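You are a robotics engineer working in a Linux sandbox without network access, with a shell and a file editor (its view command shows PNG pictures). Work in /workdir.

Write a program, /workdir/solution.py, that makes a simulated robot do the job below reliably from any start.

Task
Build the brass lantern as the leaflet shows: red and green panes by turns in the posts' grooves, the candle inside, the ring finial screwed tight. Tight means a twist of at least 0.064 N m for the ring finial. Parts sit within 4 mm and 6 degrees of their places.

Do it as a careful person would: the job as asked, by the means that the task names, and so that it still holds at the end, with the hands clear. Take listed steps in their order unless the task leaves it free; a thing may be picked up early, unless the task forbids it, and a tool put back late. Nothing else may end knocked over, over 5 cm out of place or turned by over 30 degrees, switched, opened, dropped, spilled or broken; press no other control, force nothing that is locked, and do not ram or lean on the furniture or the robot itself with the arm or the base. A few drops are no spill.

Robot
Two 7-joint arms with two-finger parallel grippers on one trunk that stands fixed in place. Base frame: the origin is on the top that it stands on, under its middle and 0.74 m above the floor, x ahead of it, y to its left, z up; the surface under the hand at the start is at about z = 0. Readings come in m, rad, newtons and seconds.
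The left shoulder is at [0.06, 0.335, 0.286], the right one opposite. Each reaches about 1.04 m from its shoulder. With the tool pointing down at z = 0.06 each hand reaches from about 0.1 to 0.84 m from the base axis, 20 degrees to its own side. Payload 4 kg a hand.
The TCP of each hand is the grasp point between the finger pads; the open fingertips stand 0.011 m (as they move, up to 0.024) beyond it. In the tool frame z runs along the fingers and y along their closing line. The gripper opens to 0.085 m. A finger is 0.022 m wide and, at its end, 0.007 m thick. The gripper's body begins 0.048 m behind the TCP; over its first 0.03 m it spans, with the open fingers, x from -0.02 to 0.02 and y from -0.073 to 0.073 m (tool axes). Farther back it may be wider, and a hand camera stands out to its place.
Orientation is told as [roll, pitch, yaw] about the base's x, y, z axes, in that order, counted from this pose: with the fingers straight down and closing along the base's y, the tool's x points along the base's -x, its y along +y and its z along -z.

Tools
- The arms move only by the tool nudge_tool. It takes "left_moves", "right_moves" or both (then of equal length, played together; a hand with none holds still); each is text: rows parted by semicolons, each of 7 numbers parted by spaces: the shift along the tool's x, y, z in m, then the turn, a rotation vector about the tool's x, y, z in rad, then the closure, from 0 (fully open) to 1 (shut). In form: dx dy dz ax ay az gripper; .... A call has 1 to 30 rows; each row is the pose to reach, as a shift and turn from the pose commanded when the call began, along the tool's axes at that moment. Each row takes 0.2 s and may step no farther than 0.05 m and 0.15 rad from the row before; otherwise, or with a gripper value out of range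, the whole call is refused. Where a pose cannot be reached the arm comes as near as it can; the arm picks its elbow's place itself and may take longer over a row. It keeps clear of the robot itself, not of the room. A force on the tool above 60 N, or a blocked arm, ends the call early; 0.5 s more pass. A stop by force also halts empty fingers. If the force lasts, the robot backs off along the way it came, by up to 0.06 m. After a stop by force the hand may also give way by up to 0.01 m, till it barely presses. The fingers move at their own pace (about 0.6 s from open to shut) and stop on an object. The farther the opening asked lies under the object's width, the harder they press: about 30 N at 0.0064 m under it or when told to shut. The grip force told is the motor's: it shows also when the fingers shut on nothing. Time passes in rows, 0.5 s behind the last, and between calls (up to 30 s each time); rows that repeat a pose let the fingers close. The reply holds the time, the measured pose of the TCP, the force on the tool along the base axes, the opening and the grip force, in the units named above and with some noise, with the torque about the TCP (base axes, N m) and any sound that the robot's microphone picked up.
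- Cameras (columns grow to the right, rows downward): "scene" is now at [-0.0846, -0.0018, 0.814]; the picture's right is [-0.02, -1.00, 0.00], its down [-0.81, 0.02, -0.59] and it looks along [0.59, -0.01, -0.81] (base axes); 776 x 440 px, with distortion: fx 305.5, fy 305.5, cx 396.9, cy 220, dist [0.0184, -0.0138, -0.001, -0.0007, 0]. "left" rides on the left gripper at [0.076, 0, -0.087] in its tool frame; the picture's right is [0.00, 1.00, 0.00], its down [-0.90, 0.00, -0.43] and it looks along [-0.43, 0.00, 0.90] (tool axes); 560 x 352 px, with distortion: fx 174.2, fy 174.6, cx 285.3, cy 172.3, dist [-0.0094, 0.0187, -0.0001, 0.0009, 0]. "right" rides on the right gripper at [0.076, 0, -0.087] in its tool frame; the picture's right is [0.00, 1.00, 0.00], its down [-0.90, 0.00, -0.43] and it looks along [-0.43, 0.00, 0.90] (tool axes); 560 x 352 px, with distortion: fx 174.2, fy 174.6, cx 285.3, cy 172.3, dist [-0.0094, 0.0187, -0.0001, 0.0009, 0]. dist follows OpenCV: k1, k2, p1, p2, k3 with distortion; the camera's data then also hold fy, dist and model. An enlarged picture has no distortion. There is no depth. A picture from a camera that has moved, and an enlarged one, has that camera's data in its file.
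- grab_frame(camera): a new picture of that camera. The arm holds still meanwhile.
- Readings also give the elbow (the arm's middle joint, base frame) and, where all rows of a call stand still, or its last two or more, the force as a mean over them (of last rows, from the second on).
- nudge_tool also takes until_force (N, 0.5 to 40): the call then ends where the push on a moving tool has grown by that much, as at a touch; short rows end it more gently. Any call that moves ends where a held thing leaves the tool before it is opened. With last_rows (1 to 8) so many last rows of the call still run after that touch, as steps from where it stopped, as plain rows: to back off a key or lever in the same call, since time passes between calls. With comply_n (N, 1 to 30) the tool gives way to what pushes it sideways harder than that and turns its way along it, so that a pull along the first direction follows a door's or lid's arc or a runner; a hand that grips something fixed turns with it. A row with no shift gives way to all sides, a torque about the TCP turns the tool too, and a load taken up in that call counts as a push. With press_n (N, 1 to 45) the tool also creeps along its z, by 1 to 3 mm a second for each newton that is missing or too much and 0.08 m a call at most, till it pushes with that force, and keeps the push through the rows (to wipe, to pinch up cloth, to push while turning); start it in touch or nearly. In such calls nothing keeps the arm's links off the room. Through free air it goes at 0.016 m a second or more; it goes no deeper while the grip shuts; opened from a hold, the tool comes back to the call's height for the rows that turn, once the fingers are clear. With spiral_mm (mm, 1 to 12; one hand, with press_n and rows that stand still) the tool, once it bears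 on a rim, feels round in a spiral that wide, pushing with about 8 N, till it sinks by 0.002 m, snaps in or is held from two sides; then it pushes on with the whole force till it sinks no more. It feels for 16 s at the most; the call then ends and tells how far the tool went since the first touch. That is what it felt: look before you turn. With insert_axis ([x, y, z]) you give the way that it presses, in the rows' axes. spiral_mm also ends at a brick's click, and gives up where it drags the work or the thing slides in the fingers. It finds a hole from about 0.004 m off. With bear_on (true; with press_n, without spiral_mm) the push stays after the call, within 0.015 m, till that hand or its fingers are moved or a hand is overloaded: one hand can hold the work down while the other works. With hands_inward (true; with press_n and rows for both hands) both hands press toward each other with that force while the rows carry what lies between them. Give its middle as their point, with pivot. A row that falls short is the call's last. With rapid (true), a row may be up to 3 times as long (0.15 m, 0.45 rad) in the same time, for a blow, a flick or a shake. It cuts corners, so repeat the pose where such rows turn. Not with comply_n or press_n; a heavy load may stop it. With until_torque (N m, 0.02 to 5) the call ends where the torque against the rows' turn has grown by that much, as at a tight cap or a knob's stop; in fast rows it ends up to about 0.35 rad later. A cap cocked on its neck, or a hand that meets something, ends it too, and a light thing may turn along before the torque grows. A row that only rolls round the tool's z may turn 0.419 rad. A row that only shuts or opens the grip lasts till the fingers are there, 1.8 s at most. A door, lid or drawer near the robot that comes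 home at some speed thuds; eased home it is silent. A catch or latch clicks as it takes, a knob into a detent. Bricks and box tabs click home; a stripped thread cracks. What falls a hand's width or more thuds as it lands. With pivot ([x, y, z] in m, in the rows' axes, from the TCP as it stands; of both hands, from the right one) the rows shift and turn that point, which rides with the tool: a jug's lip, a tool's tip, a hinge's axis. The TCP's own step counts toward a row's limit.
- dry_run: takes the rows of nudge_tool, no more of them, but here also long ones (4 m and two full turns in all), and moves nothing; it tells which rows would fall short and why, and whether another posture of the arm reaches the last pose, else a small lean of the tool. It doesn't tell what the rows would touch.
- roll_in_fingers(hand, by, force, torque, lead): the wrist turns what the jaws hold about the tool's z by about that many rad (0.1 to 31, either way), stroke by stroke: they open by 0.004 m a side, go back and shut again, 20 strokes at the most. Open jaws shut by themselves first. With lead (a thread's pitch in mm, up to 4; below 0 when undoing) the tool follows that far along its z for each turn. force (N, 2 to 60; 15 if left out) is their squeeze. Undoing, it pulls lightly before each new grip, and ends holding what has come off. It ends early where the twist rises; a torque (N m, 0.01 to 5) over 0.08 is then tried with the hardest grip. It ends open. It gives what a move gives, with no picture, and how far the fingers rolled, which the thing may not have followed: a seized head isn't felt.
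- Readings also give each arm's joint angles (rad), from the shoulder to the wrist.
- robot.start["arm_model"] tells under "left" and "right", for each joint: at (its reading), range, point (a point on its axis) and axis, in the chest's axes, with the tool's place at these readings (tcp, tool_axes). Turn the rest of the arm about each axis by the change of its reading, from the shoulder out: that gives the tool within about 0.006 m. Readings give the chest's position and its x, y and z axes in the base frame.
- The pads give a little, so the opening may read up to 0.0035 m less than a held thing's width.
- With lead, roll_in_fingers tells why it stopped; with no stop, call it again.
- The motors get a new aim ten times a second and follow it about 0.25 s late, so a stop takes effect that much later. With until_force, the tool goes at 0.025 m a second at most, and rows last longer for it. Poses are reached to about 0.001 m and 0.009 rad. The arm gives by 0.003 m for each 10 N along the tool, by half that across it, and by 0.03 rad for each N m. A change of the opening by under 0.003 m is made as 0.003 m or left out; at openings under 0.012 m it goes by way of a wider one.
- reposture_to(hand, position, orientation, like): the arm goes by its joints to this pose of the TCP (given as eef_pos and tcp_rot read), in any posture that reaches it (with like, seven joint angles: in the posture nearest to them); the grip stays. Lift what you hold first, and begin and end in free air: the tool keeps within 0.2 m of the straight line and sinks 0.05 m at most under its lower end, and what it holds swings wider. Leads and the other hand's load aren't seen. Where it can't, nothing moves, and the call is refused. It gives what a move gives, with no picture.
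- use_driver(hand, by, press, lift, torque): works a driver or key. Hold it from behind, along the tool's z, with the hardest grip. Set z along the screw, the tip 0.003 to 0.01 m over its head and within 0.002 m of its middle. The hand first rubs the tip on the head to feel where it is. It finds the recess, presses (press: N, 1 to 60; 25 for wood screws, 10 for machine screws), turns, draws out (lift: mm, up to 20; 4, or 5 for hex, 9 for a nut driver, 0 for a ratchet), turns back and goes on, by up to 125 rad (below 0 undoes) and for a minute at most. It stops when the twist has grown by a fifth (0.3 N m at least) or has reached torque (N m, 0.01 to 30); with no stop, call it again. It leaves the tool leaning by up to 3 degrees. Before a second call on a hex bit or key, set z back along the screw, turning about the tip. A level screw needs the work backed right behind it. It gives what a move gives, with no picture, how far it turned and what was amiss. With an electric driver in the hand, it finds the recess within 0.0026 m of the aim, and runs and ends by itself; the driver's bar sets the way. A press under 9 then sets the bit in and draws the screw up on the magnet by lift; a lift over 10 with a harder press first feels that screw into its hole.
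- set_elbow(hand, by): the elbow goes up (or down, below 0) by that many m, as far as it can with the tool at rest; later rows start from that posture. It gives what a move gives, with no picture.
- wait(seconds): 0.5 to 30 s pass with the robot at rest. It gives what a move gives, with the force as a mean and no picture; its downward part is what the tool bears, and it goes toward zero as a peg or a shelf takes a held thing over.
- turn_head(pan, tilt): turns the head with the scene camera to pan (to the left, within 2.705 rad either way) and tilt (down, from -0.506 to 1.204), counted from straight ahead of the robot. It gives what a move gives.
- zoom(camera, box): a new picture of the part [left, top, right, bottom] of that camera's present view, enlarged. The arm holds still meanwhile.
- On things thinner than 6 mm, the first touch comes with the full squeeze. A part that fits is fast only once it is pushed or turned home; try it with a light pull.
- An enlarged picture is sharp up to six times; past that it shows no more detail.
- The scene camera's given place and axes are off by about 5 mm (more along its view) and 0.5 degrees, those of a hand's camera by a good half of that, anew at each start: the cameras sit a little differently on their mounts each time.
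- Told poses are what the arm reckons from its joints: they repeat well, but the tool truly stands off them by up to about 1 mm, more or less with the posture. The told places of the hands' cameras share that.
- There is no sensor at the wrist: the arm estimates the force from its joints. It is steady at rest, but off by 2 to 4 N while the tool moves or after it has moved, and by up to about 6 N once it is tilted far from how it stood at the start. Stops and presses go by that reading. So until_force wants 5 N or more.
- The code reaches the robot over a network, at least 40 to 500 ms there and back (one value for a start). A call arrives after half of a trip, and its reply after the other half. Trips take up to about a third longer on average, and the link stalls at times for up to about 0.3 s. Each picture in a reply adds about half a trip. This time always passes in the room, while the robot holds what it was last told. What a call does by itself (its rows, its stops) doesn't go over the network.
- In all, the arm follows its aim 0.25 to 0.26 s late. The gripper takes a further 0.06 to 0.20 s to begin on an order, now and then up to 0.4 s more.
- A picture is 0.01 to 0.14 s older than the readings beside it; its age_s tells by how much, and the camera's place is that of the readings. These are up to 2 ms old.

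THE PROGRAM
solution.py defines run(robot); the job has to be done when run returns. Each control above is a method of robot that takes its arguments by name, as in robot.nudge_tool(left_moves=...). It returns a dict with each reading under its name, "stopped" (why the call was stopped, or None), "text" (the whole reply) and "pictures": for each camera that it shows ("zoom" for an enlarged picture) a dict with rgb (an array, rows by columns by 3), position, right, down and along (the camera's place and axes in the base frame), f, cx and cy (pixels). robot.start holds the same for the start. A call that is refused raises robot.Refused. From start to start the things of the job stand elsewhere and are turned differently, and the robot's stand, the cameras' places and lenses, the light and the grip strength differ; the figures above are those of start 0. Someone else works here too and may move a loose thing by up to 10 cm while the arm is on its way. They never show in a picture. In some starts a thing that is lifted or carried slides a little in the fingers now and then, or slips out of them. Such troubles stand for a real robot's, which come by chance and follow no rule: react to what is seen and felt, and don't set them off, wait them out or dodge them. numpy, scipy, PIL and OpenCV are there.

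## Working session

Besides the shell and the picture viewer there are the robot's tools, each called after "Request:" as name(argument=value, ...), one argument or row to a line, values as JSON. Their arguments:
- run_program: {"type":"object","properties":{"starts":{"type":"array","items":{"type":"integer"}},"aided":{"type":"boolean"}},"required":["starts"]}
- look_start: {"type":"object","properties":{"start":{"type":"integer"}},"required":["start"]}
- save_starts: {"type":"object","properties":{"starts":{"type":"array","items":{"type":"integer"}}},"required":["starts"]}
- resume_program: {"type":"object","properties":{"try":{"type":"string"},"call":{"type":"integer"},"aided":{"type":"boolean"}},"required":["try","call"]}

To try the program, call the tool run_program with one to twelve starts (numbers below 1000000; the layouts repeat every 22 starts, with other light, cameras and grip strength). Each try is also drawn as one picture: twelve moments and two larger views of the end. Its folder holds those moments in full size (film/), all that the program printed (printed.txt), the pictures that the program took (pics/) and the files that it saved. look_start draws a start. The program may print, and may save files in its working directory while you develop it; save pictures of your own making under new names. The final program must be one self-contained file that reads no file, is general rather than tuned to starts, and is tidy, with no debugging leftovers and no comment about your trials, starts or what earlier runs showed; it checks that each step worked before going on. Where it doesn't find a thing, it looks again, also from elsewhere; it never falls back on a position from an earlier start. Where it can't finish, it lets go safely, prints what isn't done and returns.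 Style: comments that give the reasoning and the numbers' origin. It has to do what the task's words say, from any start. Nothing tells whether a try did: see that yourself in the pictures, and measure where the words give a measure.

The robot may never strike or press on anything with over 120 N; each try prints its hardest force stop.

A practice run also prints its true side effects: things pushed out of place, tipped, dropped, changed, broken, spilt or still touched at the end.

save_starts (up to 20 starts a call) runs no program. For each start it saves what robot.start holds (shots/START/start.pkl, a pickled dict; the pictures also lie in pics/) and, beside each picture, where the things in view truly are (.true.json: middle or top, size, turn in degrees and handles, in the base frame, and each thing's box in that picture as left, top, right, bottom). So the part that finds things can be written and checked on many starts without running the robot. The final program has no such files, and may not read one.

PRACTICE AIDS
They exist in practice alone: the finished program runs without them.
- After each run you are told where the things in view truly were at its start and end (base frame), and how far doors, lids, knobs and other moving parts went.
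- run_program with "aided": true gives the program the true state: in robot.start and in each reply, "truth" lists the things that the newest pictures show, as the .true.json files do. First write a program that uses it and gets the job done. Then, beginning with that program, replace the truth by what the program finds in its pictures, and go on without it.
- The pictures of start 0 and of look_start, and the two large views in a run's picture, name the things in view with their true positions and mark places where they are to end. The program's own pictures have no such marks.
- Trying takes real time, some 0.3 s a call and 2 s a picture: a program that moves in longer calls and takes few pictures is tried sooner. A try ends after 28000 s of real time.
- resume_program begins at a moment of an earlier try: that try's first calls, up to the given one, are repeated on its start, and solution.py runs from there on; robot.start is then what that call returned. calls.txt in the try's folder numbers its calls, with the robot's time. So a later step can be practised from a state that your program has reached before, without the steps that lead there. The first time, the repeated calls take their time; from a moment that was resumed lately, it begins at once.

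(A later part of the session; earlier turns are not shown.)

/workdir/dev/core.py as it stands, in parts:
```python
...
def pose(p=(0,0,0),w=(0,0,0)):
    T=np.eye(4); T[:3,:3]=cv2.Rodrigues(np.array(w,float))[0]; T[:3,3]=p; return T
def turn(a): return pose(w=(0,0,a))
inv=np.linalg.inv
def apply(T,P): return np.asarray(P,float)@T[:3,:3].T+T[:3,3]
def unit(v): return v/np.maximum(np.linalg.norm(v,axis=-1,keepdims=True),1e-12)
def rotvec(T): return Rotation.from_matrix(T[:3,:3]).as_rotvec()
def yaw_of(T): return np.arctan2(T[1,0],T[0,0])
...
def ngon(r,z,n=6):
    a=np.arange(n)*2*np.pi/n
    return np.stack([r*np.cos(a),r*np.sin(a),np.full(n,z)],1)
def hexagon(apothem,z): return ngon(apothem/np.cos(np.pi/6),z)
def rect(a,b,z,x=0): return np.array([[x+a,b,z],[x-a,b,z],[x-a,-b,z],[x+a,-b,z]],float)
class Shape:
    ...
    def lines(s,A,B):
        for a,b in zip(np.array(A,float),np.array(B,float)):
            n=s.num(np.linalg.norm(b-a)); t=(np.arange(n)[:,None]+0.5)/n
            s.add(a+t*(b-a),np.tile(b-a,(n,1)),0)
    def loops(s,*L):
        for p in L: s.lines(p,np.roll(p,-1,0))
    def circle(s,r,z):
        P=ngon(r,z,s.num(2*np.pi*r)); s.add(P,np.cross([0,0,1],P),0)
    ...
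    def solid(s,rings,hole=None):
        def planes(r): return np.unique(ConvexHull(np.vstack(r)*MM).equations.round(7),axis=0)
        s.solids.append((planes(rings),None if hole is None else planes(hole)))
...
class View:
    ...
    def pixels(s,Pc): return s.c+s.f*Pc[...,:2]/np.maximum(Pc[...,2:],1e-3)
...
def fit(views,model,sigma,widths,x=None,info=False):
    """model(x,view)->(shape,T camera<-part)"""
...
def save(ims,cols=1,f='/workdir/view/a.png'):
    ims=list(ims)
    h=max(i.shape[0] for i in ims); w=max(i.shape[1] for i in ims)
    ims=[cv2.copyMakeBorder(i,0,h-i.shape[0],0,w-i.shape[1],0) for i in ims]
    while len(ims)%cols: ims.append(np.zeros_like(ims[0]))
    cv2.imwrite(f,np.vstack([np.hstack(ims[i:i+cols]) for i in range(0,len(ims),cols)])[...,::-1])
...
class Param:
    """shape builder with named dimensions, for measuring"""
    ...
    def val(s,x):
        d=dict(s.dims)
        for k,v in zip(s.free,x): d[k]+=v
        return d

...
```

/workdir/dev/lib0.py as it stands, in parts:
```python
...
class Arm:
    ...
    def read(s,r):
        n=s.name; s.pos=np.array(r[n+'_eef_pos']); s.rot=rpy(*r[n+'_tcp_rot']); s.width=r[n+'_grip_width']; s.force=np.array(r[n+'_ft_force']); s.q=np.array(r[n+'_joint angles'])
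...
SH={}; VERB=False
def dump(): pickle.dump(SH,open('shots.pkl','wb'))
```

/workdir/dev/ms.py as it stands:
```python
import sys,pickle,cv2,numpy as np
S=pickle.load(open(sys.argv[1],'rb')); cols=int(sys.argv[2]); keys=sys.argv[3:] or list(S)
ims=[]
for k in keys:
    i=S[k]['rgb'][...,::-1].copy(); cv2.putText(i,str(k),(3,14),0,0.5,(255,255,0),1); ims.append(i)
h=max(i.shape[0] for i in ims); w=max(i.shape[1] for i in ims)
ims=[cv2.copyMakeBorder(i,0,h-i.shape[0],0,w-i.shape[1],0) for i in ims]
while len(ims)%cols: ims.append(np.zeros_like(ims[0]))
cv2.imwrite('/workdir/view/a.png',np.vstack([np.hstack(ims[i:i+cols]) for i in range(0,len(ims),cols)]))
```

View /workdir/view/a.png

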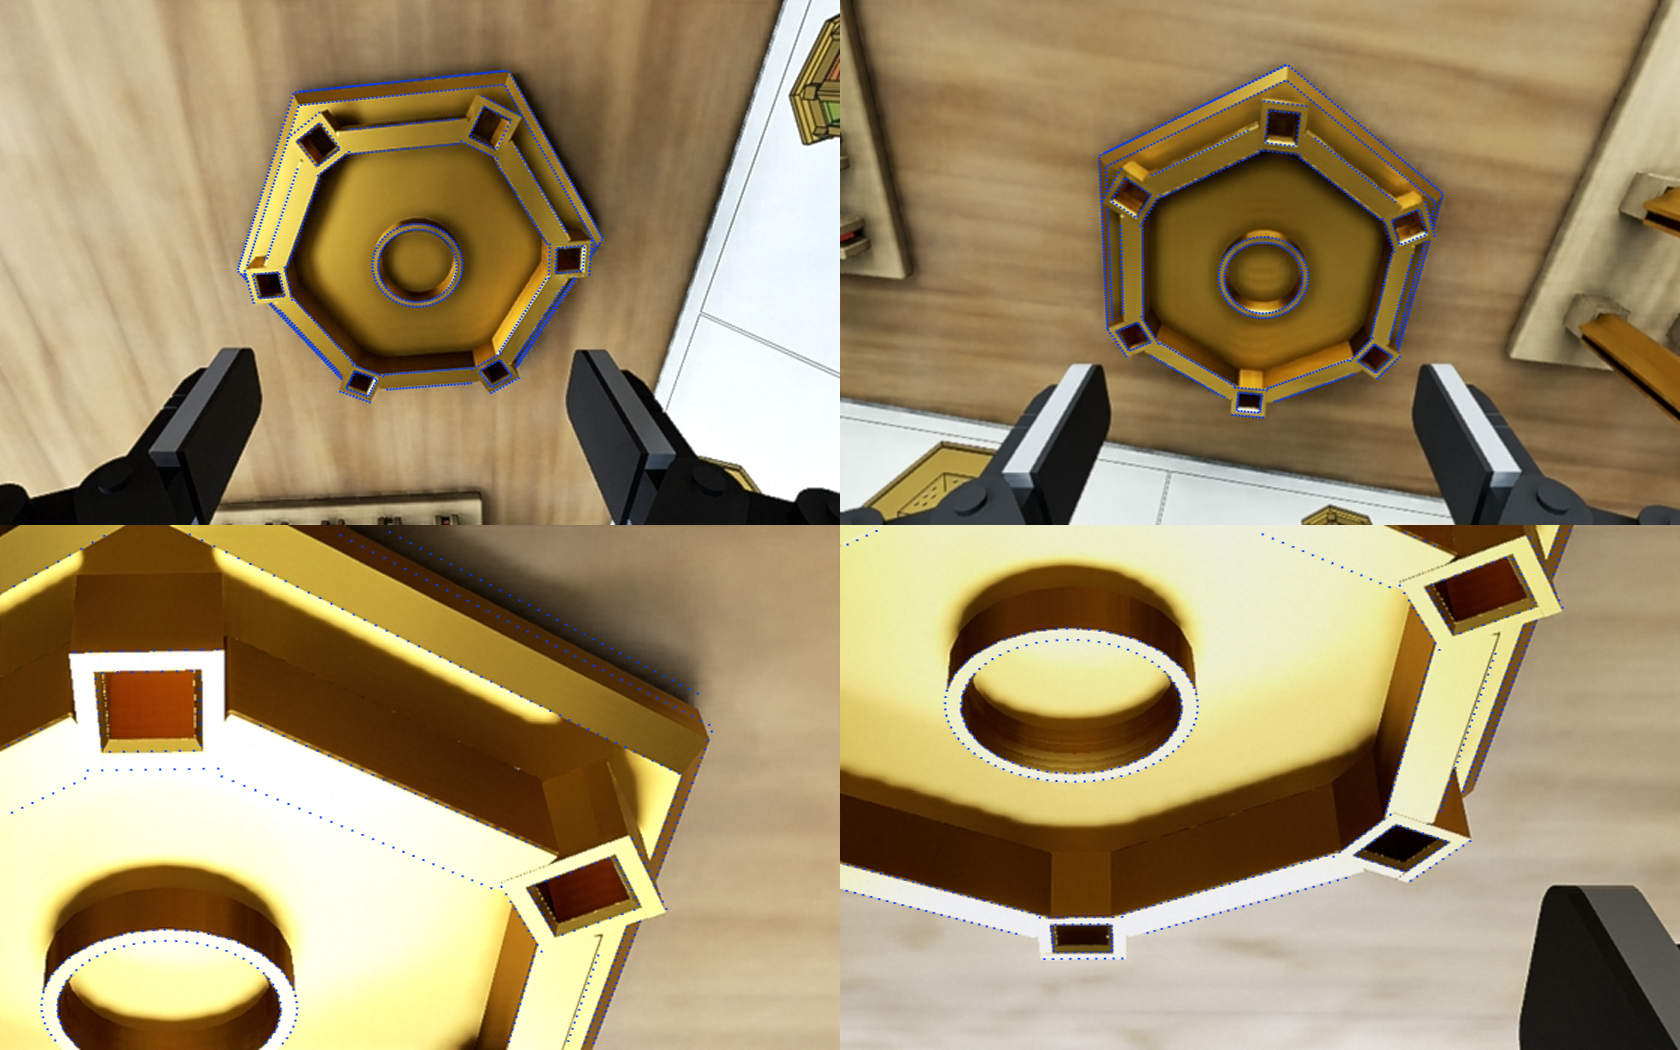

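```bash
cd /workdir; cat >> dev/m_base.py <<'EOF'
pickle.dump({v.name:v.Tc for v in V},open('/tmp/tc.pkl','wb'))
EOF
python3 dev/m_base.py >/dev/null; cat > dev/m_base2.py <<'EOF'
exec(open('/workdir/dev/core.py').read())
from scipy.optimize import least_squares
def base(s,a0,h0,a1,h,wo,wi,R,so,si,ro,ri,rh,hb):
    H=26
    s.loops(hexagon(a0,hb),hexagon(a0,h0),hexagon(a1,h)); s.solid([hexagon(a0,hb),hexagon(a0,h0),hexagon(a1,h)])
    s.solid([hexagon(wo,h),hexagon(wo,H-0.2)],[hexagon(wi,0),hexagon(wi,40)])
    for k in range(6):
        T=turn(k*np.pi/3); M=turn(k*np.pi/3+np.pi/6)
        s.loops(apply(T,rect(si,si,H,R)))
        o=apply(T,rect(so,so,H,R)); s.lines(o[[1,3]],o[[2,0]])
        s.solid([apply(T,rect(so,so,z,R)) for z in (h,H)],[apply(T,rect(si,si,z,R)) for z in (0,40)])
        for a in(wo,wi): s.lines(apply(M,[[a,-20,H]]),apply(M,[[a,20,H]]))
    s.circle(ro,rh); s.circle(ri,rh)
    s.solid([ngon(ro,z,16) for z in (h,rh)],[ngon(ri+0.3,z,16) for z in (0,40)])
dims={'a0': 70.85, 'h0': 6.19, 'a1': 66.34, 'h': 12.35, 'wo': 57.27, 'wi': 48.84, 'R': 61.27, 'so': 8.16, 'si': 5.44, 'ro': 18.75, 'ri': 16.38, 'rh': 20.15,'hb':2}
S=pickle.load(open('/workdir/runs/009_start3/shots.pkl','rb')); Tc=pickle.load(open('/tmp/tc.pkl','rb'))
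P=Param(base,dims,list(dims))
T0=pose([0.453,-0.001,0],[0,0,np.radians(2)])
for hand in('left','right'):
  for mode in ('plain','f','scale','both'):
    V=[]
    for k,p in S.items():
        if p['hand']==hand: v=View(p); v.name=k; v.Tc=Tc[k]; V.append(v)
    def TT(x,v):
        return np.diag([1+x[12],1+x[12],1,1])@inv(v.told@pose(x[6:9],x[9:12]))@T0@pose(x[:3],x[3:6])@np.diag([1+x[13]]*3+[1])
    sig=np.array([.002,.002,.003,.002,.002,.02]+[.003]*3+[.006]*3+[.01 if mode in('f','both') else 1e-7,.01 if mode in('scale','both') else 1e-7])
    pts=hexagon(.055,.02)
    r=least_squares(lambda z:np.r_[np.concatenate([(v.pixels(apply(TT(z*sig,v),pts))-v.pixels(apply(v.Tc,pts))).ravel()/0.5 for v in V]),z],np.zeros(14))
    x=r.x*sig; sh=P(np.zeros(len(dims)))
    x,sc=fit(V,lambda x,v:(sh,TT(x,v)),sig,[.4,.3,.3],x)
    print(hand,mode,'rms px',np.sqrt(np.mean(r.fun[:-14]**2))*.5,round(sc,3),(x*1000).round(1))
    if mode=='both':
        for v in V:
            T=TT(x,v); y,s2=fit([v],lambda y,v:(sh,T@pose(y[:3],[0,0,y[3]])),[.002,.002,.002,.02],[.4,.3]); print('   ',v.name,(y*1000).round(2),round(s2,2)); v.Tc=T@pose(y[:3],[0,0,y[3]])
        d,s=fit(V,lambda x,v:(P(x),v.Tc),[1]*len(dims),[.4,.3,.25,.25])
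        print(s,{k:round(float(v),2) for k,v in P.val(d).items()})
EOF
python3 dev/m_base2.py
```

```text
left plain rms px 0.6452208482366883 0.618 [ -0.8  -2.1   0.8  -0.4   2.4  13.2  -1.2   0.7   2.4  -0.5   9.1 -19.    0.    0. ]
left f rms px 0.6361019930931371 0.624 [ -0.8  -2.1   0.8  -0.2   2.8  12.8  -1.2   1.1   0.6   1.3   9.1 -18.7   8.3  -0. ]
left scale rms px 0.6319438780890784 0.622 [ -0.8  -2.1   0.7  -0.3   1.4  13.2  -1.2   0.5   1.3  -1.5   9.2 -19.    0.    4.9]
left both rms px 0.6308585305690058 0.624 [ -0.8  -2.1   0.8  -0.2   3.   12.7  -1.2   1.2   0.6   1.7   9.  -18.7   9.3  -0.9]
    left0 [-0.01 -0.36 -0.57 -0.67] 0.72
    left1 [ 0.17  0.12 -0.52 -0.  ] 0.64
    left2 [ 0.07  0.36 -0.32 -0.23] 0.68
    left3 [ 0.2   0.04 -0.2  -0.28] 0.67
    left4 [ 0.13 -0.27 -0.37 -0.81] 0.7
    left5 [-0.18 -0.13  0.01  0.75] 0.68
    left6 [-0.02 -0.03  0.27  1.47] 0.69
    left7 [-0.36 -0.31  0.06  0.09] 0.72
    left8 [ 0.06 -0.38  0.01 -2.58] 0.73
    left9 [ 0.65  0.33 -0.26  2.52] 0.58
    det1 [ 0.18  0.6  -0.02  0.22] 0.65
    det2 [ 0.29  0.67 -0.18 -0.92] 0.73
0.7088427386896664 {'a0': 70.43, 'h0': 7.8, 'a1': 66.39, 'h': 12.16, 'wo': 57.34, 'wi': 48.93, 'R': 61.36, 'so': 8.14, 'si': 5.49, 'ro': 18.77, 'ri': 16.39, 'rh': 20.2, 'hb': 2.63}
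right plain rms px 0.32169715700159307 0.654 [ -0.6   0.9   0.9   0.7  -2.   11.2  -1.6  -2.9   0.4   5.   11.6 -13.    0.    0. ]
right f rms px 0.24396785191238052 0.664 [ -0.6   0.9   0.8   1.   -2.6  11.4  -1.6  -2.2  -2.1   8.   11.6 -13.1  11.9  -0. ]
right scale rms px 0.2779167794159004 0.66 [ -0.6   0.9   0.4   0.8  -2.8  11.   -1.6  -3.2  -0.9   4.   11.5 -12.7   0.    7.4]
right both rms px 0.24557537589016531 0.665 [ -0.6   0.9   1.1   1.   -2.4  11.6  -1.6  -1.5  -2.4  10.8  11.7 -13.4  19.5  -6.8]
    right0 [ 0.06  0.05 -0.04  0.21] 0.71
    right1 [-0.    0.05 -0.23  0.78] 0.62
    right2 [-0.15 -0.09 -0.03  1.51] 0.66
    right3 [ 0.07 -0.04  0.11  0.77] 0.61
    right4 [-0.15 -0.14  0.08  0.25] 0.68
    right5 [ 0.01  0.08 -0.07  0.54] 0.67
    right6 [-0.05  0.11 -0.03 -0.84] 0.68
    right7 [ 0.17 -0.05  0.24 -0.25] 0.71
    right8 [-0.01 -0.05  0.08 -1.66] 0.7
0.7008252804707815 {'a0': 70.64, 'h0': 7.0, 'a1': 66.44, 'h': 12.04, 'wo': 57.42, 'wi': 48.92, 'R': 61.38, 'so': 8.21, 'si': 5.41, 'ro': 18.76, 'ri': 16.39, 'rh': 20.09, 'hb': 6.99}
```

```bash
cd /workdir; python3 -c "
exec(open('dev/core.py').read())
A=pickle.load(open('runs/006_start0/shots.pkl','rb')); B=pickle.load(open('runs/008_start0/shots.pkl','rb')); C=pickle.load(open('runs/005_start0/shots.pkl','rb'))
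def cr(p,x,y,w=80,h=60,k=3.5): 
    im=p['rgb'][y-h:y+h,x-w:x+w]; im=(255*(im/255.)**0.7).astype(np.uint8); return cv2.resize(im,None,fx=k,fy=k,interpolation=cv2.INTER_CUBIC)
save([cr(A['post_top'],289,170),cr(A['post_top2'],300,160),cr(B['post_open'],285,180),cr(B['post_foot_a'],260,185),cr(B['post_foot_b'],260,180),cr(B['post_foot_c'],270,170)],3)
"
```

```text
(no output)
```

View /workdir/view/a.png

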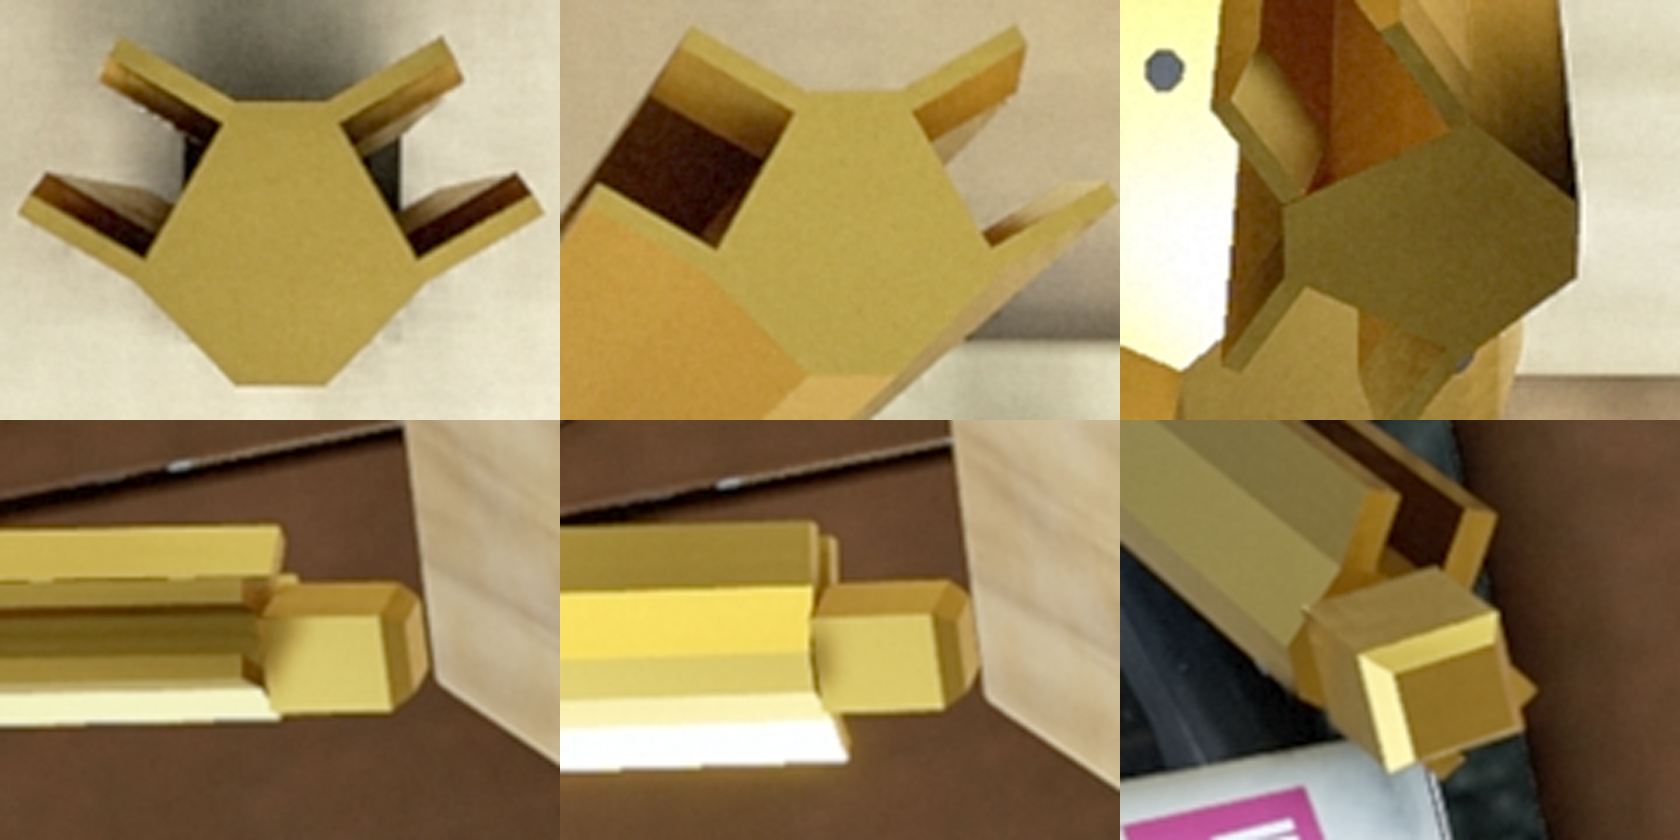

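```bash
cd /workdir; cat > dev/hand.py <<'EOF'
DOWN=np.diag([-1.,1.,-1.,1.]); UP=np.array([0,0,1.])
def wrap(a,period=2*np.pi): return (a+period/2)%period-period/2
def tool(p,yaw,lean=(0,0,0)): return pose(p,lean)@turn(yaw)@DOWN
def split(T):
    z=-T[:3,2]; axis=np.cross(UP,z); lean=unit(axis)*np.arctan2(np.linalg.norm(axis),z[2])
    return T[:3,3].copy(),yaw_of(pose(w=-lean)@T@DOWN),lean
def shifted(T,d): return pose(d)@T
VERB=True; SH={}
class Hand:
    def __init__(s,robot,name):
        s.robot,s.name=robot,name; s.side=1 if name=='left' else -1
        s.shoulder=np.array([0.06,0.335*s.side,0.286]); s.fix=np.eye(4); s.mounts=[]
        s.read(robot.start); s.opening=min(s.width,0.085) if s.r[name+'_grip_force']<5 else 0
        pics=robot.start.get('pictures') or {}
        s.lens=pics[name] if name in pics else robot.grab_frame(camera=name)['pictures'][name]
        s.mounts.append(inv(s.T)@View(s.lens).told)
    def read(s,r):
        n=s.name; s.r=r; s.T=pose(r[n+'_eef_pos'],Rotation.from_euler('xyz',r[n+'_tcp_rot']).as_rotvec())@DOWN
        s.width=r[n+'_grip_width']; s.force=np.array(r[n+'_ft_force'])
    @property
    def mount(s):
        M=np.mean(s.mounts,0); M[:3,:3]=Rotation.from_matrix(M[:3,:3]).as_matrix(); return M
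    def winding(s,p,yaw):
        d=p-s.shoulder; bearing=np.arctan2(d[1],d[0]); u=wrap(s.side*(yaw-bearing)-2.87)
        return u,bearing+s.side*(u+2.87)
    def rows(s,poses,step,start=None):
        out=[]; p,yaw,lean=split(s.T if start is None else start); yaw=s.winding(p,yaw)[1]
        for T in poses:
            q,y,l=split(T); y=s.winding(q,y)[1]
            n=int(np.ceil(max(np.linalg.norm(q-p)/step,(abs(y-yaw)+np.linalg.norm(l-lean))/0.145,1e-6)))
            out+=[tool(p+(q-p)*t,yaw+(y-yaw)*t,lean+(l-lean)*t) for t in np.arange(1,n+1)/n]
            p,yaw,lean=q,y,l
        return out
    def text(s,steps,openings):
        return ';'.join(' '.join('%.5f'%v for v in (*D[:3,3],*rotvec(D),1-w/0.085)) for D,w in zip(steps,openings))
    def send(s,steps,openings=None,**kw):
        openings=[s.opening]*len(steps) if openings is None else openings
        r=s.robot.nudge_tool(**{s.name+'_moves':s.text(steps,openings)},**kw)
        s.read(r); s.opening=openings[-1]
        s.short=[r[k] for k in r if 'out of reach' in k]
        if VERB: print(' ',s.name[0],r['clock'],s.T[:3,3],'F',s.force,'w',s.width,(r['stopped'] or '')[:100],s.short or '')
        return r
    def go(s,*poses,opening=None,step=0.045,**kw):
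        if opening is not None: s.opening=opening
        rows=s.rows(poses,step); base=s.T
        while rows:
            part,rows=rows[:30],rows[30:]
            r=s.send([inv(base)@T for T in part],**kw); base=part[-1]
            if r['stopped'] or s.short: return False
        return True
    def shift(s,d,step=0.02,**kw):
        d=s.T[:3,:3].T@d; n=max(1,int(np.ceil(np.linalg.norm(d)/step)))
        return not s.send([pose(d*k/n) for k in range(1,n+1)],**kw)['stopped']
    def grip(s,opening):
        s.send([np.eye(4)],[opening]); return s.width
    def look(s,points,margin=0.01,tag=None):
        c=s.lens; P=apply(inv(s.T@s.mount@s.fix),np.atleast_2d(points)); size=np.array(c['rgb'].shape[1::-1],float)
        uv=[c['cx'],c['cy']]+c['f']*P[:,:2]/P[:,2:]; m=c['f']*margin/P[:,2].min()
        lo,hi=uv.min(0)-m,uv.max(0)+m; half=size*np.clip(((hi-lo)/size).max(),1/6,0.98)/2
        mid=np.clip((lo+hi)/2,half,size-half)
        r=s.robot.zoom(camera=s.name,box=[int(round(b)) for b in (*(mid-half),*(mid+half))]); s.truth=r.get('truth')
        pic=r['pictures']['zoom']; v=View(pic,s.fix)
        s.mounts.append(inv(s.T)@v.told); v.tool=v.told@inv(s.mount)
        SH[f'{len(SH)}_{tag}']=dict(pic,hand=s.name,tool=s.T,fix=s.fix,width=s.width,truth=s.truth)
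        return v
def dump(): pickle.dump(SH,open('shots.pkl','wb'))
EOF
cat > solution.py <<'EOF'
EOF
cat dev/core.py dev/hand.py > solution.py; cat >> solution.py <<'EOF'
import time
def run(robot):
    t0=time.time()
    L=Hand(robot,'left'); R=Hand(robot,'right')
    T={t['name']:t for t in robot.start['truth']}
    B=np.array(T['lantern base']['centre'])
    R.go(tool([0.45,-0.35,0.3],-0.5))
    for A in (L,R):
        sg=A.side
        A.go(tool(B+[0,0,0.25],0))
        for d,y in (([0.08,0,0.22],0),([-0.02,0,0.09],0),([0,0,0.09],1.57),([0,0,0.09],3.14),([0,0,0.09],4.71),([0,0.1,0.2],3.14),([0,-0.1,0.2],3.14)):
            A.go(tool(B+d,sg*y))
            A.look(B+ngon(0.085,0),0.01,'cal')
        if sg==1:
            C=np.array(T['lantern crown']['centre'])
            A.go(tool(B+[0,0,0.25],3.14))
            for y in(4.7,3.14,1.57,0.3):
                A.go(tool(C+[0,0,0.14],y)); A.look(C+ngon(0.08,0),0.01,'crown')
            P=[t for t in robot.start['truth'] if 'pane' in t['name']]; P.sort(key=lambda t:t['centre'][0]); p=np.array(P[0]['centre']); y=np.radians(P[0]['yaw'])
            A.go(tool(p+[0,0,0.12],y),opening=0.02); A.look([p+[0,0,0.05]],0.035,'pane_top')
            A.go(tool(p+[0,0,0.055],y),step=0.02); A.grip(0); A.look([p+[0,0,0.05],p-[0,0,0.05]],0.03,'pane_grip')
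            A.shift([0,0,0.03],step=0.01); A.look([p-[0,0,0.02]],0.03,'pane_up')
            A.go(tool([0.5,0.1,0.3],y)); A.look([A.T[:3,3]-[0,0,0.105]],0.03,'pane_foot')
            A.go(tool([0.5,0.1,0.3],0)); 
            R.go(tool([0.5,-0.12,0.22],0,[0.7,0,0])); R.look([A.T[:3,3]-[0,0,0.105]],0.01,'pane_side'); R.look([A.T[:3,3]-[0,0,0.055]],0.06,'pane_side')
            R.go(tool([0.45,-0.35,0.3],-0.5))
            A.go(tool(p+[0,0,0.2],y),tool(p+[0,0,0.08],y)); A.shift([0,0,-0.03],step=0.005,until_force=6); A.grip(0.02); A.shift([0,0,0.1])
        A.go(tool([0.45,sg*0.35,0.3],sg*0.5))
    for n,X,m in (('roof',[0.47,-0.36,0.05],0.065),('fin',[0.63,-0.18,0.02],0.04),('cup',T['candle cup']['centre'],0.02),('candle',T['lantern candle']['centre'],0.04)):
        for y in (-0.4,-2.0,-4.4):
            R.go(tool([X[0],X[1],0.17],y),opening=0.085); R.look([X],m,n)
    print(time.time()-t0)
    dump()
EOF
```

```text
(no output)
```

Request:
run_program(
  starts=[7],
  aided=true,
)

```text
start 7: the program ran to its end; ended at 139 s after 84 calls; force stops 0; side effects: none; picture: runs/010_start7/film.png
truly, at the start (base frame, m): lantern base middle [0.48, 0.001, 0.013], turned -142.0 degrees; grooved post middle [0.451, -0.26, 0.067], turned 0.0 degrees; grooved post middle [0.451, -0.207, 0.067], turned 0.0 degrees; grooved post middle [0.45, -0.154, 0.067], turned 0.0 degrees; grooved post middle [0.507, -0.26, 0.067], turned 0.0 degrees; grooved post middle [0.507, -0.207, 0.067], turned 0.0 degrees; grooved post middle [0.506, -0.154, 0.067], turned 0.0 degrees; red pane middle [0.617, 0.19, 0.058], turned 90.0 degrees; green pane middle [0.547, 0.19, 0.058], turned 90.0 degrees; red pane middle [0.582, 0.19, 0.058], turned 90.0 degrees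; green pane middle [0.477, 0.19, 0.058], turned 90.0 degrees; red pane middle [0.442, 0.19, 0.058], turned 90.0 degrees; green pane middle [0.512, 0.19, 0.058], turned 90.0 degrees; candle cup middle [0.506, -0.424, 0.014], turned 150.0 degrees; lantern candle middle [0.652, -0.289, 0.031], turned 1.0 degrees; lantern crown middle [0.603, 0.32, 0.022], turned -97.0 degrees
truly, at the end (base frame, m): lantern base middle [0.48, 0.001, 0.013], turned -142.0 degrees; grooved post middle [0.451, -0.26, 0.067], turned 0.0 degrees; grooved post middle [0.451, -0.207, 0.067], turned 0.0 degrees; grooved post middle [0.45, -0.154, 0.067], turned 0.0 degrees; grooved post middle [0.507, -0.26, 0.067], turned 0.0 degrees; grooved post middle [0.507, -0.207, 0.067], turned 0.0 degrees; grooved post middle [0.506, -0.154, 0.067], turned 0.0 degrees; red pane middle [0.617, 0.19, 0.058], turned 90.0 degrees; green pane middle [0.547, 0.19, 0.058], turned 90.0 degrees; red pane middle [0.582, 0.19, 0.058], turned 90.0 degrees; green pane middle [0.477, 0.19, 0.058], turned 90.0 degrees; red pane middle [0.445, 0.189, 0.058], turned 90.0 degrees; green pane middle [0.512, 0.19, 0.058], turned 90.0 degrees; candle cup middle [0.506, -0.424, 0.014], turned 150.0 degrees; lantern candle middle [0.652, -0.289, 0.031], turned 1.0 degrees; lantern crown middle [0.603, 0.32, 0.022], turned -97.0 degrees
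.6 1.4 2. ] w 0.0853  
  l 27.1 [0.6024 0.3215 0.1612] F [-0.2  0.8  0.6] w 0.0853  
  l 30.0 [0.6033 0.3197 0.1625] F [0.3 1.3 1.5] w 0.0853  
  l 33.0 [0.6034 0.3199 0.1619] F [0.  0.9 0.7] w 0.0853  
  l 35.5 [0.6033 0.3201 0.1621] F [-0.2  1.4 -0.1] w 0.0853  
  l 38.2 [0.4412 0.1892 0.1781] F [1.1 2.5 1.7] w 0.0205  
  l 40.5 [0.4417 0.1915 0.1138] F [0.1 0.8 1.8] w 0.0205  
  l 41.6 [0.4421 0.1913 0.1133] F [-0.1  0.6  1.4] w 0.0032  
  l 42.9 [0.442  0.1911 0.1435] F [0.4 0.6 0.8] w 0.0032  
  l 44.6 [0.5001 0.0997 0.2991] F [-0.1  1.3  0.8] w 0.0032  
  l 47.5 [0.5007 0.1002 0.3011] F [1.  0.1 0.9] w 0.0032  
  r 50.7 [ 0.5009 -0.1204  0.2194] F [ 1.   0.9 -0.9] w 0.0853  
  r 54.1 [ 0.4498 -0.3492  0.2998] F [ 1.4  1.6 -1. ] w 0.0853  
  l 57.5 [0.4416 0.1898 0.1377] F [-0.6  1.1 -0.1] w 0.0032  
  l 59.0 [0.4412 0.19   0.1269] F [-0.9  0.1  0.7] w 0.0032 stopped in row 5 (left hand): the force on the tool changed by as much as was asked; the commanded p 
  l 60.1 [0.4412 0.1899 0.1269] F [-0.6 -0.1  0.2] w 0.0202  
  l 61.9 [0.4419 0.1899 0.2273] F [ 0.2 -0.6  1.1] w 0.0202  
  l 64.3 [0.4496 0.3501 0.3003] F [0.  0.5 0.6] w 0.0202  
  r 67.2 [0.4802 0.0001 0.2637] F [-0.4  0.4 -0.5] w 0.0853  
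  r 68.2 [0.5599 0.0016 0.232 ] F [-1.2  1.1 -0.1] w 0.0853  
  r 70.5 [0.4603 0.0012 0.1029] F [-0.3  1.3  0.6] w 0.0853  
  r 73.5 [0.4803 0.0017 0.1038] F [0.1 2.6 0.7] w 0.0853  
  r 76.4 [0.4797 0.001  0.1023] F [0.3 0.7 0.6] w 0.0853  
  r 79.3 [0.4797 0.0008 0.1028] F [1.9 0.3 0.3] w 0.0853  
  r 82.4 [0.4797 0.1006 0.2134] F [1.2 0.2 0.2] w 0.0853  
  r 84.2 [ 0.4801 -0.0993  0.2135] F [ 1.3  2.3 -0.3] w 0.0853  
  r 88.7 [ 0.4505 -0.3491  0.3006] F [ 1.6  1.3 -0.3] w 0.0853  
  r 90.1 [ 0.4699 -0.3606  0.1696] F [0.9 0.4 0.4] w 0.0853  
  r 93.2 [ 0.4711 -0.36    0.1702] F [-0.1  0.8 -0.7] w 0.0853  
  r 97.3 [ 0.4695 -0.3598  0.1702] F [ 0.6  0.2 -0.6] w 0.0853  
  r 104.3 [ 0.6297 -0.1811  0.1712] F [ 1.8 -0.4  0.8] w 0.0853  
  r 107.5 [ 0.6304 -0.1798  0.1698] F [0.9 2.1 0.9] w 0.0853  
  r 111.6 [ 0.6301 -0.1802  0.1695] F [1.3 1.1 0.8] w 0.0853  
  r 118.0 [ 0.5049 -0.4235  0.1703] F [0.8 1.1 0.8] w 0.0853  
  r 121.1 [ 0.5065 -0.424   0.1699] F [1.8 1.2 0.8] w 0.0853  
  r 125.2 [ 0.5053 -0.4242  0.1697] F [0.4 0.4 0.7] w 0.0853  
  r 131.5 [ 0.652  -0.2888  0.1699] F [-0.7  1.2  1. ] w 0.0853  
  r 134.6 [ 0.6518 -0.2892  0.1705] F [1.7 1.1 0. ] w 0.0853  
  r 138.8 [ 0.6522 -0.2889  0.17  ] F [ 0.5 -0.2 -0.4] w 0.0853  
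526.6821122169495
```

```bash
cd /workdir; python3 -c "
import pickle; print(list(pickle.load(open('runs/010_start7/shots.pkl','rb'))))"; python3 dev/ms.py runs/010_start7/shots.pkl 3 8_crown 11_pane_top 12_pane_grip 14_pane_foot 15_pane_side 16_pane_side 25_roof 28_fin 31_cup
```

```text
['0_cal', '1_cal', '2_cal', '3_cal', '4_cal', '5_cal', '6_cal', '7_crown', '8_crown', '9_crown', '10_crown', '11_pane_top', '12_pane_grip', '13_pane_up', '14_pane_foot', '15_pane_side', '16_pane_side', '17_cal', '18_cal', '19_cal', '20_cal', '21_cal', '22_cal', '23_cal', '24_roof', '25_roof', '26_roof', '27_fin', '28_fin', '29_fin', '30_cup', '31_cup', '32_cup', '33_candle', '34_candle', '35_candle']
```

View /workdir/view/a.png

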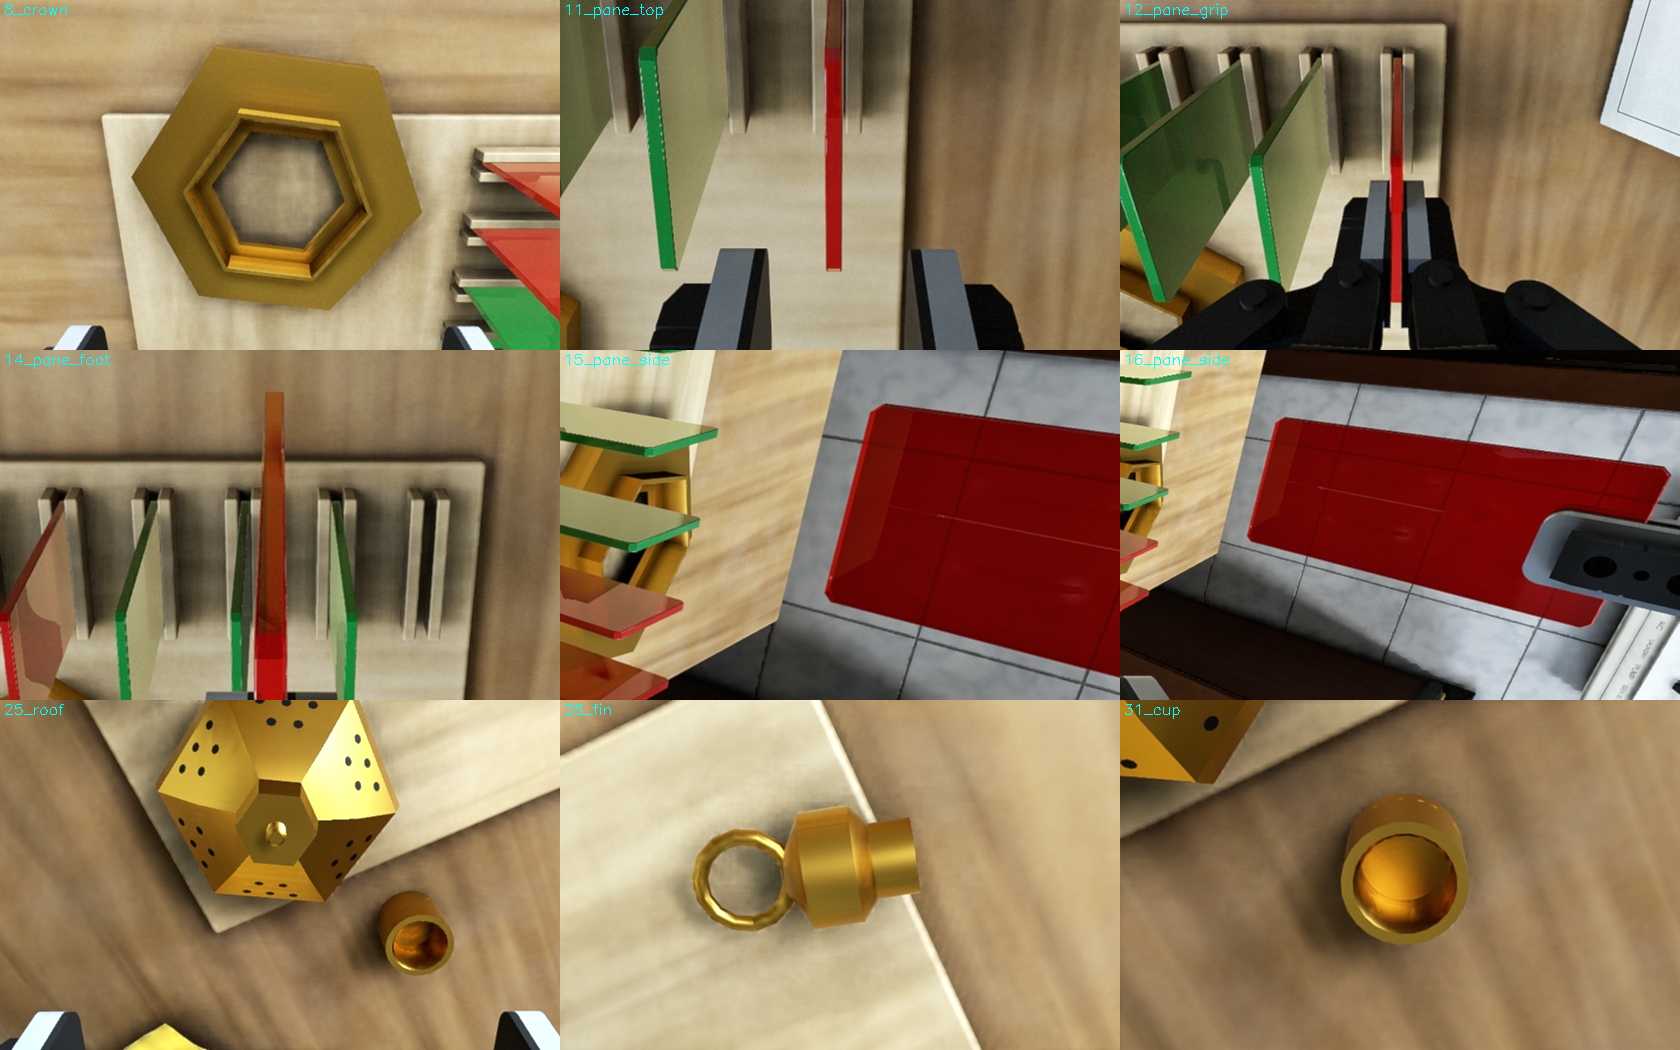

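```bash
cd /workdir; cat > dev/cal0.py <<'EOF'
exec(open('/workdir/dev/core.py').read())
from scipy.optimize import least_squares
def base(s,a0,h0,a1,h,wo,wi,R,so,si,ro,ri,rh):
    H=26
    s.loops(hexagon(a0,h0),hexagon(a1,h)); s.solid([hexagon(a0,2),hexagon(a0,h0),hexagon(a1,h)])
    s.solid([hexagon(wo,h),hexagon(wo,H-0.2)],[hexagon(wi,0),hexagon(wi,40)])
    for k in range(6):
        T=turn(k*np.pi/3); M=turn(k*np.pi/3+np.pi/6)
        s.loops(apply(T,rect(si,si,H,R)))
        o=apply(T,rect(so,so,H,R)); s.lines(o[[1,3]],o[[2,0]])
        s.solid([apply(T,rect(so,so,z,R)) for z in (h,H)],[apply(T,rect(si,si,z,R)) for z in (0,40)])
        for a in(wo,wi): s.lines(apply(M,[[a,-20,H]]),apply(M,[[a,20,H]]))
    s.circle(ro,rh); s.circle(ri,rh)
    s.solid([ngon(ro,z,16) for z in (h,rh)],[ngon(ri+0.3,z,16) for z in (0,40)])
bd={'a0': 70.8, 'h0': 7.0, 'a1': 66.44, 'h': 12.04, 'wo': 57.42, 'wi': 48.92, 'R': 61.38, 'so': 8.2, 'si': 5.45, 'ro': 18.76, 'ri': 16.39, 'rh': 20.1}
PB=Param(base,bd,list(bd)); BASE=PB(np.zeros(len(bd))); rng=np.random.default_rng(0)
def calib(V,T0,sf=.01,ss=1e-7):
    for v in V:
        if hasattr(v,'Tc'): continue
        T=inv(v.told)@T0
        c=[fit([v],lambda y,v:(BASE,T@pose(y[:3],y[3:])),[.003,.003,.003,.006,.006,.02],[1,.7,.5,.4,.3],x=np.r_[rng.normal(0,.0025,3),0,0,0]) for i in range(14)]
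        y,v.s=max(c,key=lambda r:r[1]); v.Tc=T@pose(y[:3],y[3:])
    def TT(x,v):
        return np.diag([1+x[12],1+x[12],1,1])@inv(v.told@pose(x[6:9],x[9:12]))@T0@pose(x[:3],x[3:6])@np.diag([1+x[13]]*3+[1])
    sig=np.array([.004,.004,.003,.002,.002,.02]+[.003]*3+[.006]*3+[sf,ss])
    pts=hexagon(.055,.02)
    r=least_squares(lambda z:np.r_[np.concatenate([(v.pixels(apply(TT(z*sig,v),pts))-v.pixels(apply(v.Tc,pts))).ravel()/0.5 for v in V]),z],np.zeros(14),loss='soft_l1')
    x=r.x*sig
    x,sc=fit(V,lambda x,v:(BASE,TT(x,v)),sig,[.4,.3,.3],x)
    print([round(v.s,2) for v in V],'rms px',round(np.sqrt(np.mean(r.fun[:-14]**2))*.5,2),round(sc,3),(x*1000).round(1))
    return x
if __name__=='__main__':
    S=pickle.load(open('/workdir/runs/010_start7/shots.pkl','rb')); out={}
    for hand in('left','right'):
        V=[View(p) for k,p in S.items() if p['hand']==hand and 'cal' in k]
        T0=pose([0.48,0.001,0],[0,0,np.radians(-142)])
        calib(V,T0,.01,.01); calib(V,T0,1e-7,.01); calib(V,T0,1e-7); out[hand]=calib(V,T0)
    pickle.dump(out,open('/workdir/dev/cal7.pkl','wb'))
EOF
time python3 dev/cal0.py
```

```text
[np.float64(0.73), np.float64(0.67), np.float64(0.62), np.float64(0.71), np.float64(0.62), np.float64(0.71), np.float64(0.7)] rms px 0.36 0.648 [-1.1  1.  -9.8 -1.7  1.8 -1.8  0.7 -3.9  9.7 -4.   2.  -5.  -0.1  9. ]
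[np.float64(0.73), np.float64(0.67), np.float64(0.62), np.float64(0.71), np.float64(0.62), np.float64(0.71), np.float64(0.7)] rms px 0.36 0.648 [-1.1  1.  -9.8 -1.7  1.8 -1.8  0.7 -3.9  9.7 -3.9  2.  -5.  -0.   9. ]
[np.float64(0.73), np.float64(0.67), np.float64(0.62), np.float64(0.71), np.float64(0.62), np.float64(0.71), np.float64(0.7)] rms px 0.57 0.6 [-1.1  1.  -8.9 -4.5  1.9 -1.4  0.8 -2.9 10.6 -0.6  1.7 -5.3 -0.   0. ]
[np.float64(0.73), np.float64(0.67), np.float64(0.62), np.float64(0.71), np.float64(0.62), np.float64(0.71), np.float64(0.7)] rms px 0.53 0.602 [-1.1  1.  -9.5 -4.2  1.8 -1.5  0.7 -3.6 12.4 -2.1  1.9 -5.2 -5.7  0. ]
[np.float64(0.74), np.float64(0.66), np.float64(0.64), np.float64(0.7), np.float64(0.63), np.float64(0.71), np.float64(0.72)] rms px 0.29 0.669 [ 1.1 -0.7  1.6 -2.  -0.8 -0.  -1.   3.3 -3.8  3.3 -1.9 -0.2  1.4  6.8]
[np.float64(0.74), np.float64(0.66), np.float64(0.64), np.float64(0.7), np.float64(0.63), np.float64(0.71), np.float64(0.72)] rms px 0.29 0.669 [ 1.1 -0.7  1.7 -2.  -1.  -0.  -1.   3.3 -3.5  3.1 -2.  -0.2  0.   6.6]
[np.float64(0.74), np.float64(0.66), np.float64(0.64), np.float64(0.7), np.float64(0.63), np.float64(0.71), np.float64(0.72)] rms px 0.42 0.639 [ 1.1 -0.7 -1.5 -3.7 -1.7 -0.  -1.   2.3  0.6  5.3 -2.  -0.1 -0.   0. ]
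[np.float64(0.74), np.float64(0.66), np.float64(0.64), np.float64(0.7), np.float64(0.63), np.float64(0.71), np.float64(0.72)] rms px 0.4 0.64 [ 1.1 -0.7 -1.2 -3.7 -1.8 -0.1 -1.   2.2  1.   4.4 -2.  -0.1 -3.3  0. ]
real	0m15.462s
user	0m15.364s
sys	0m0.188s
```

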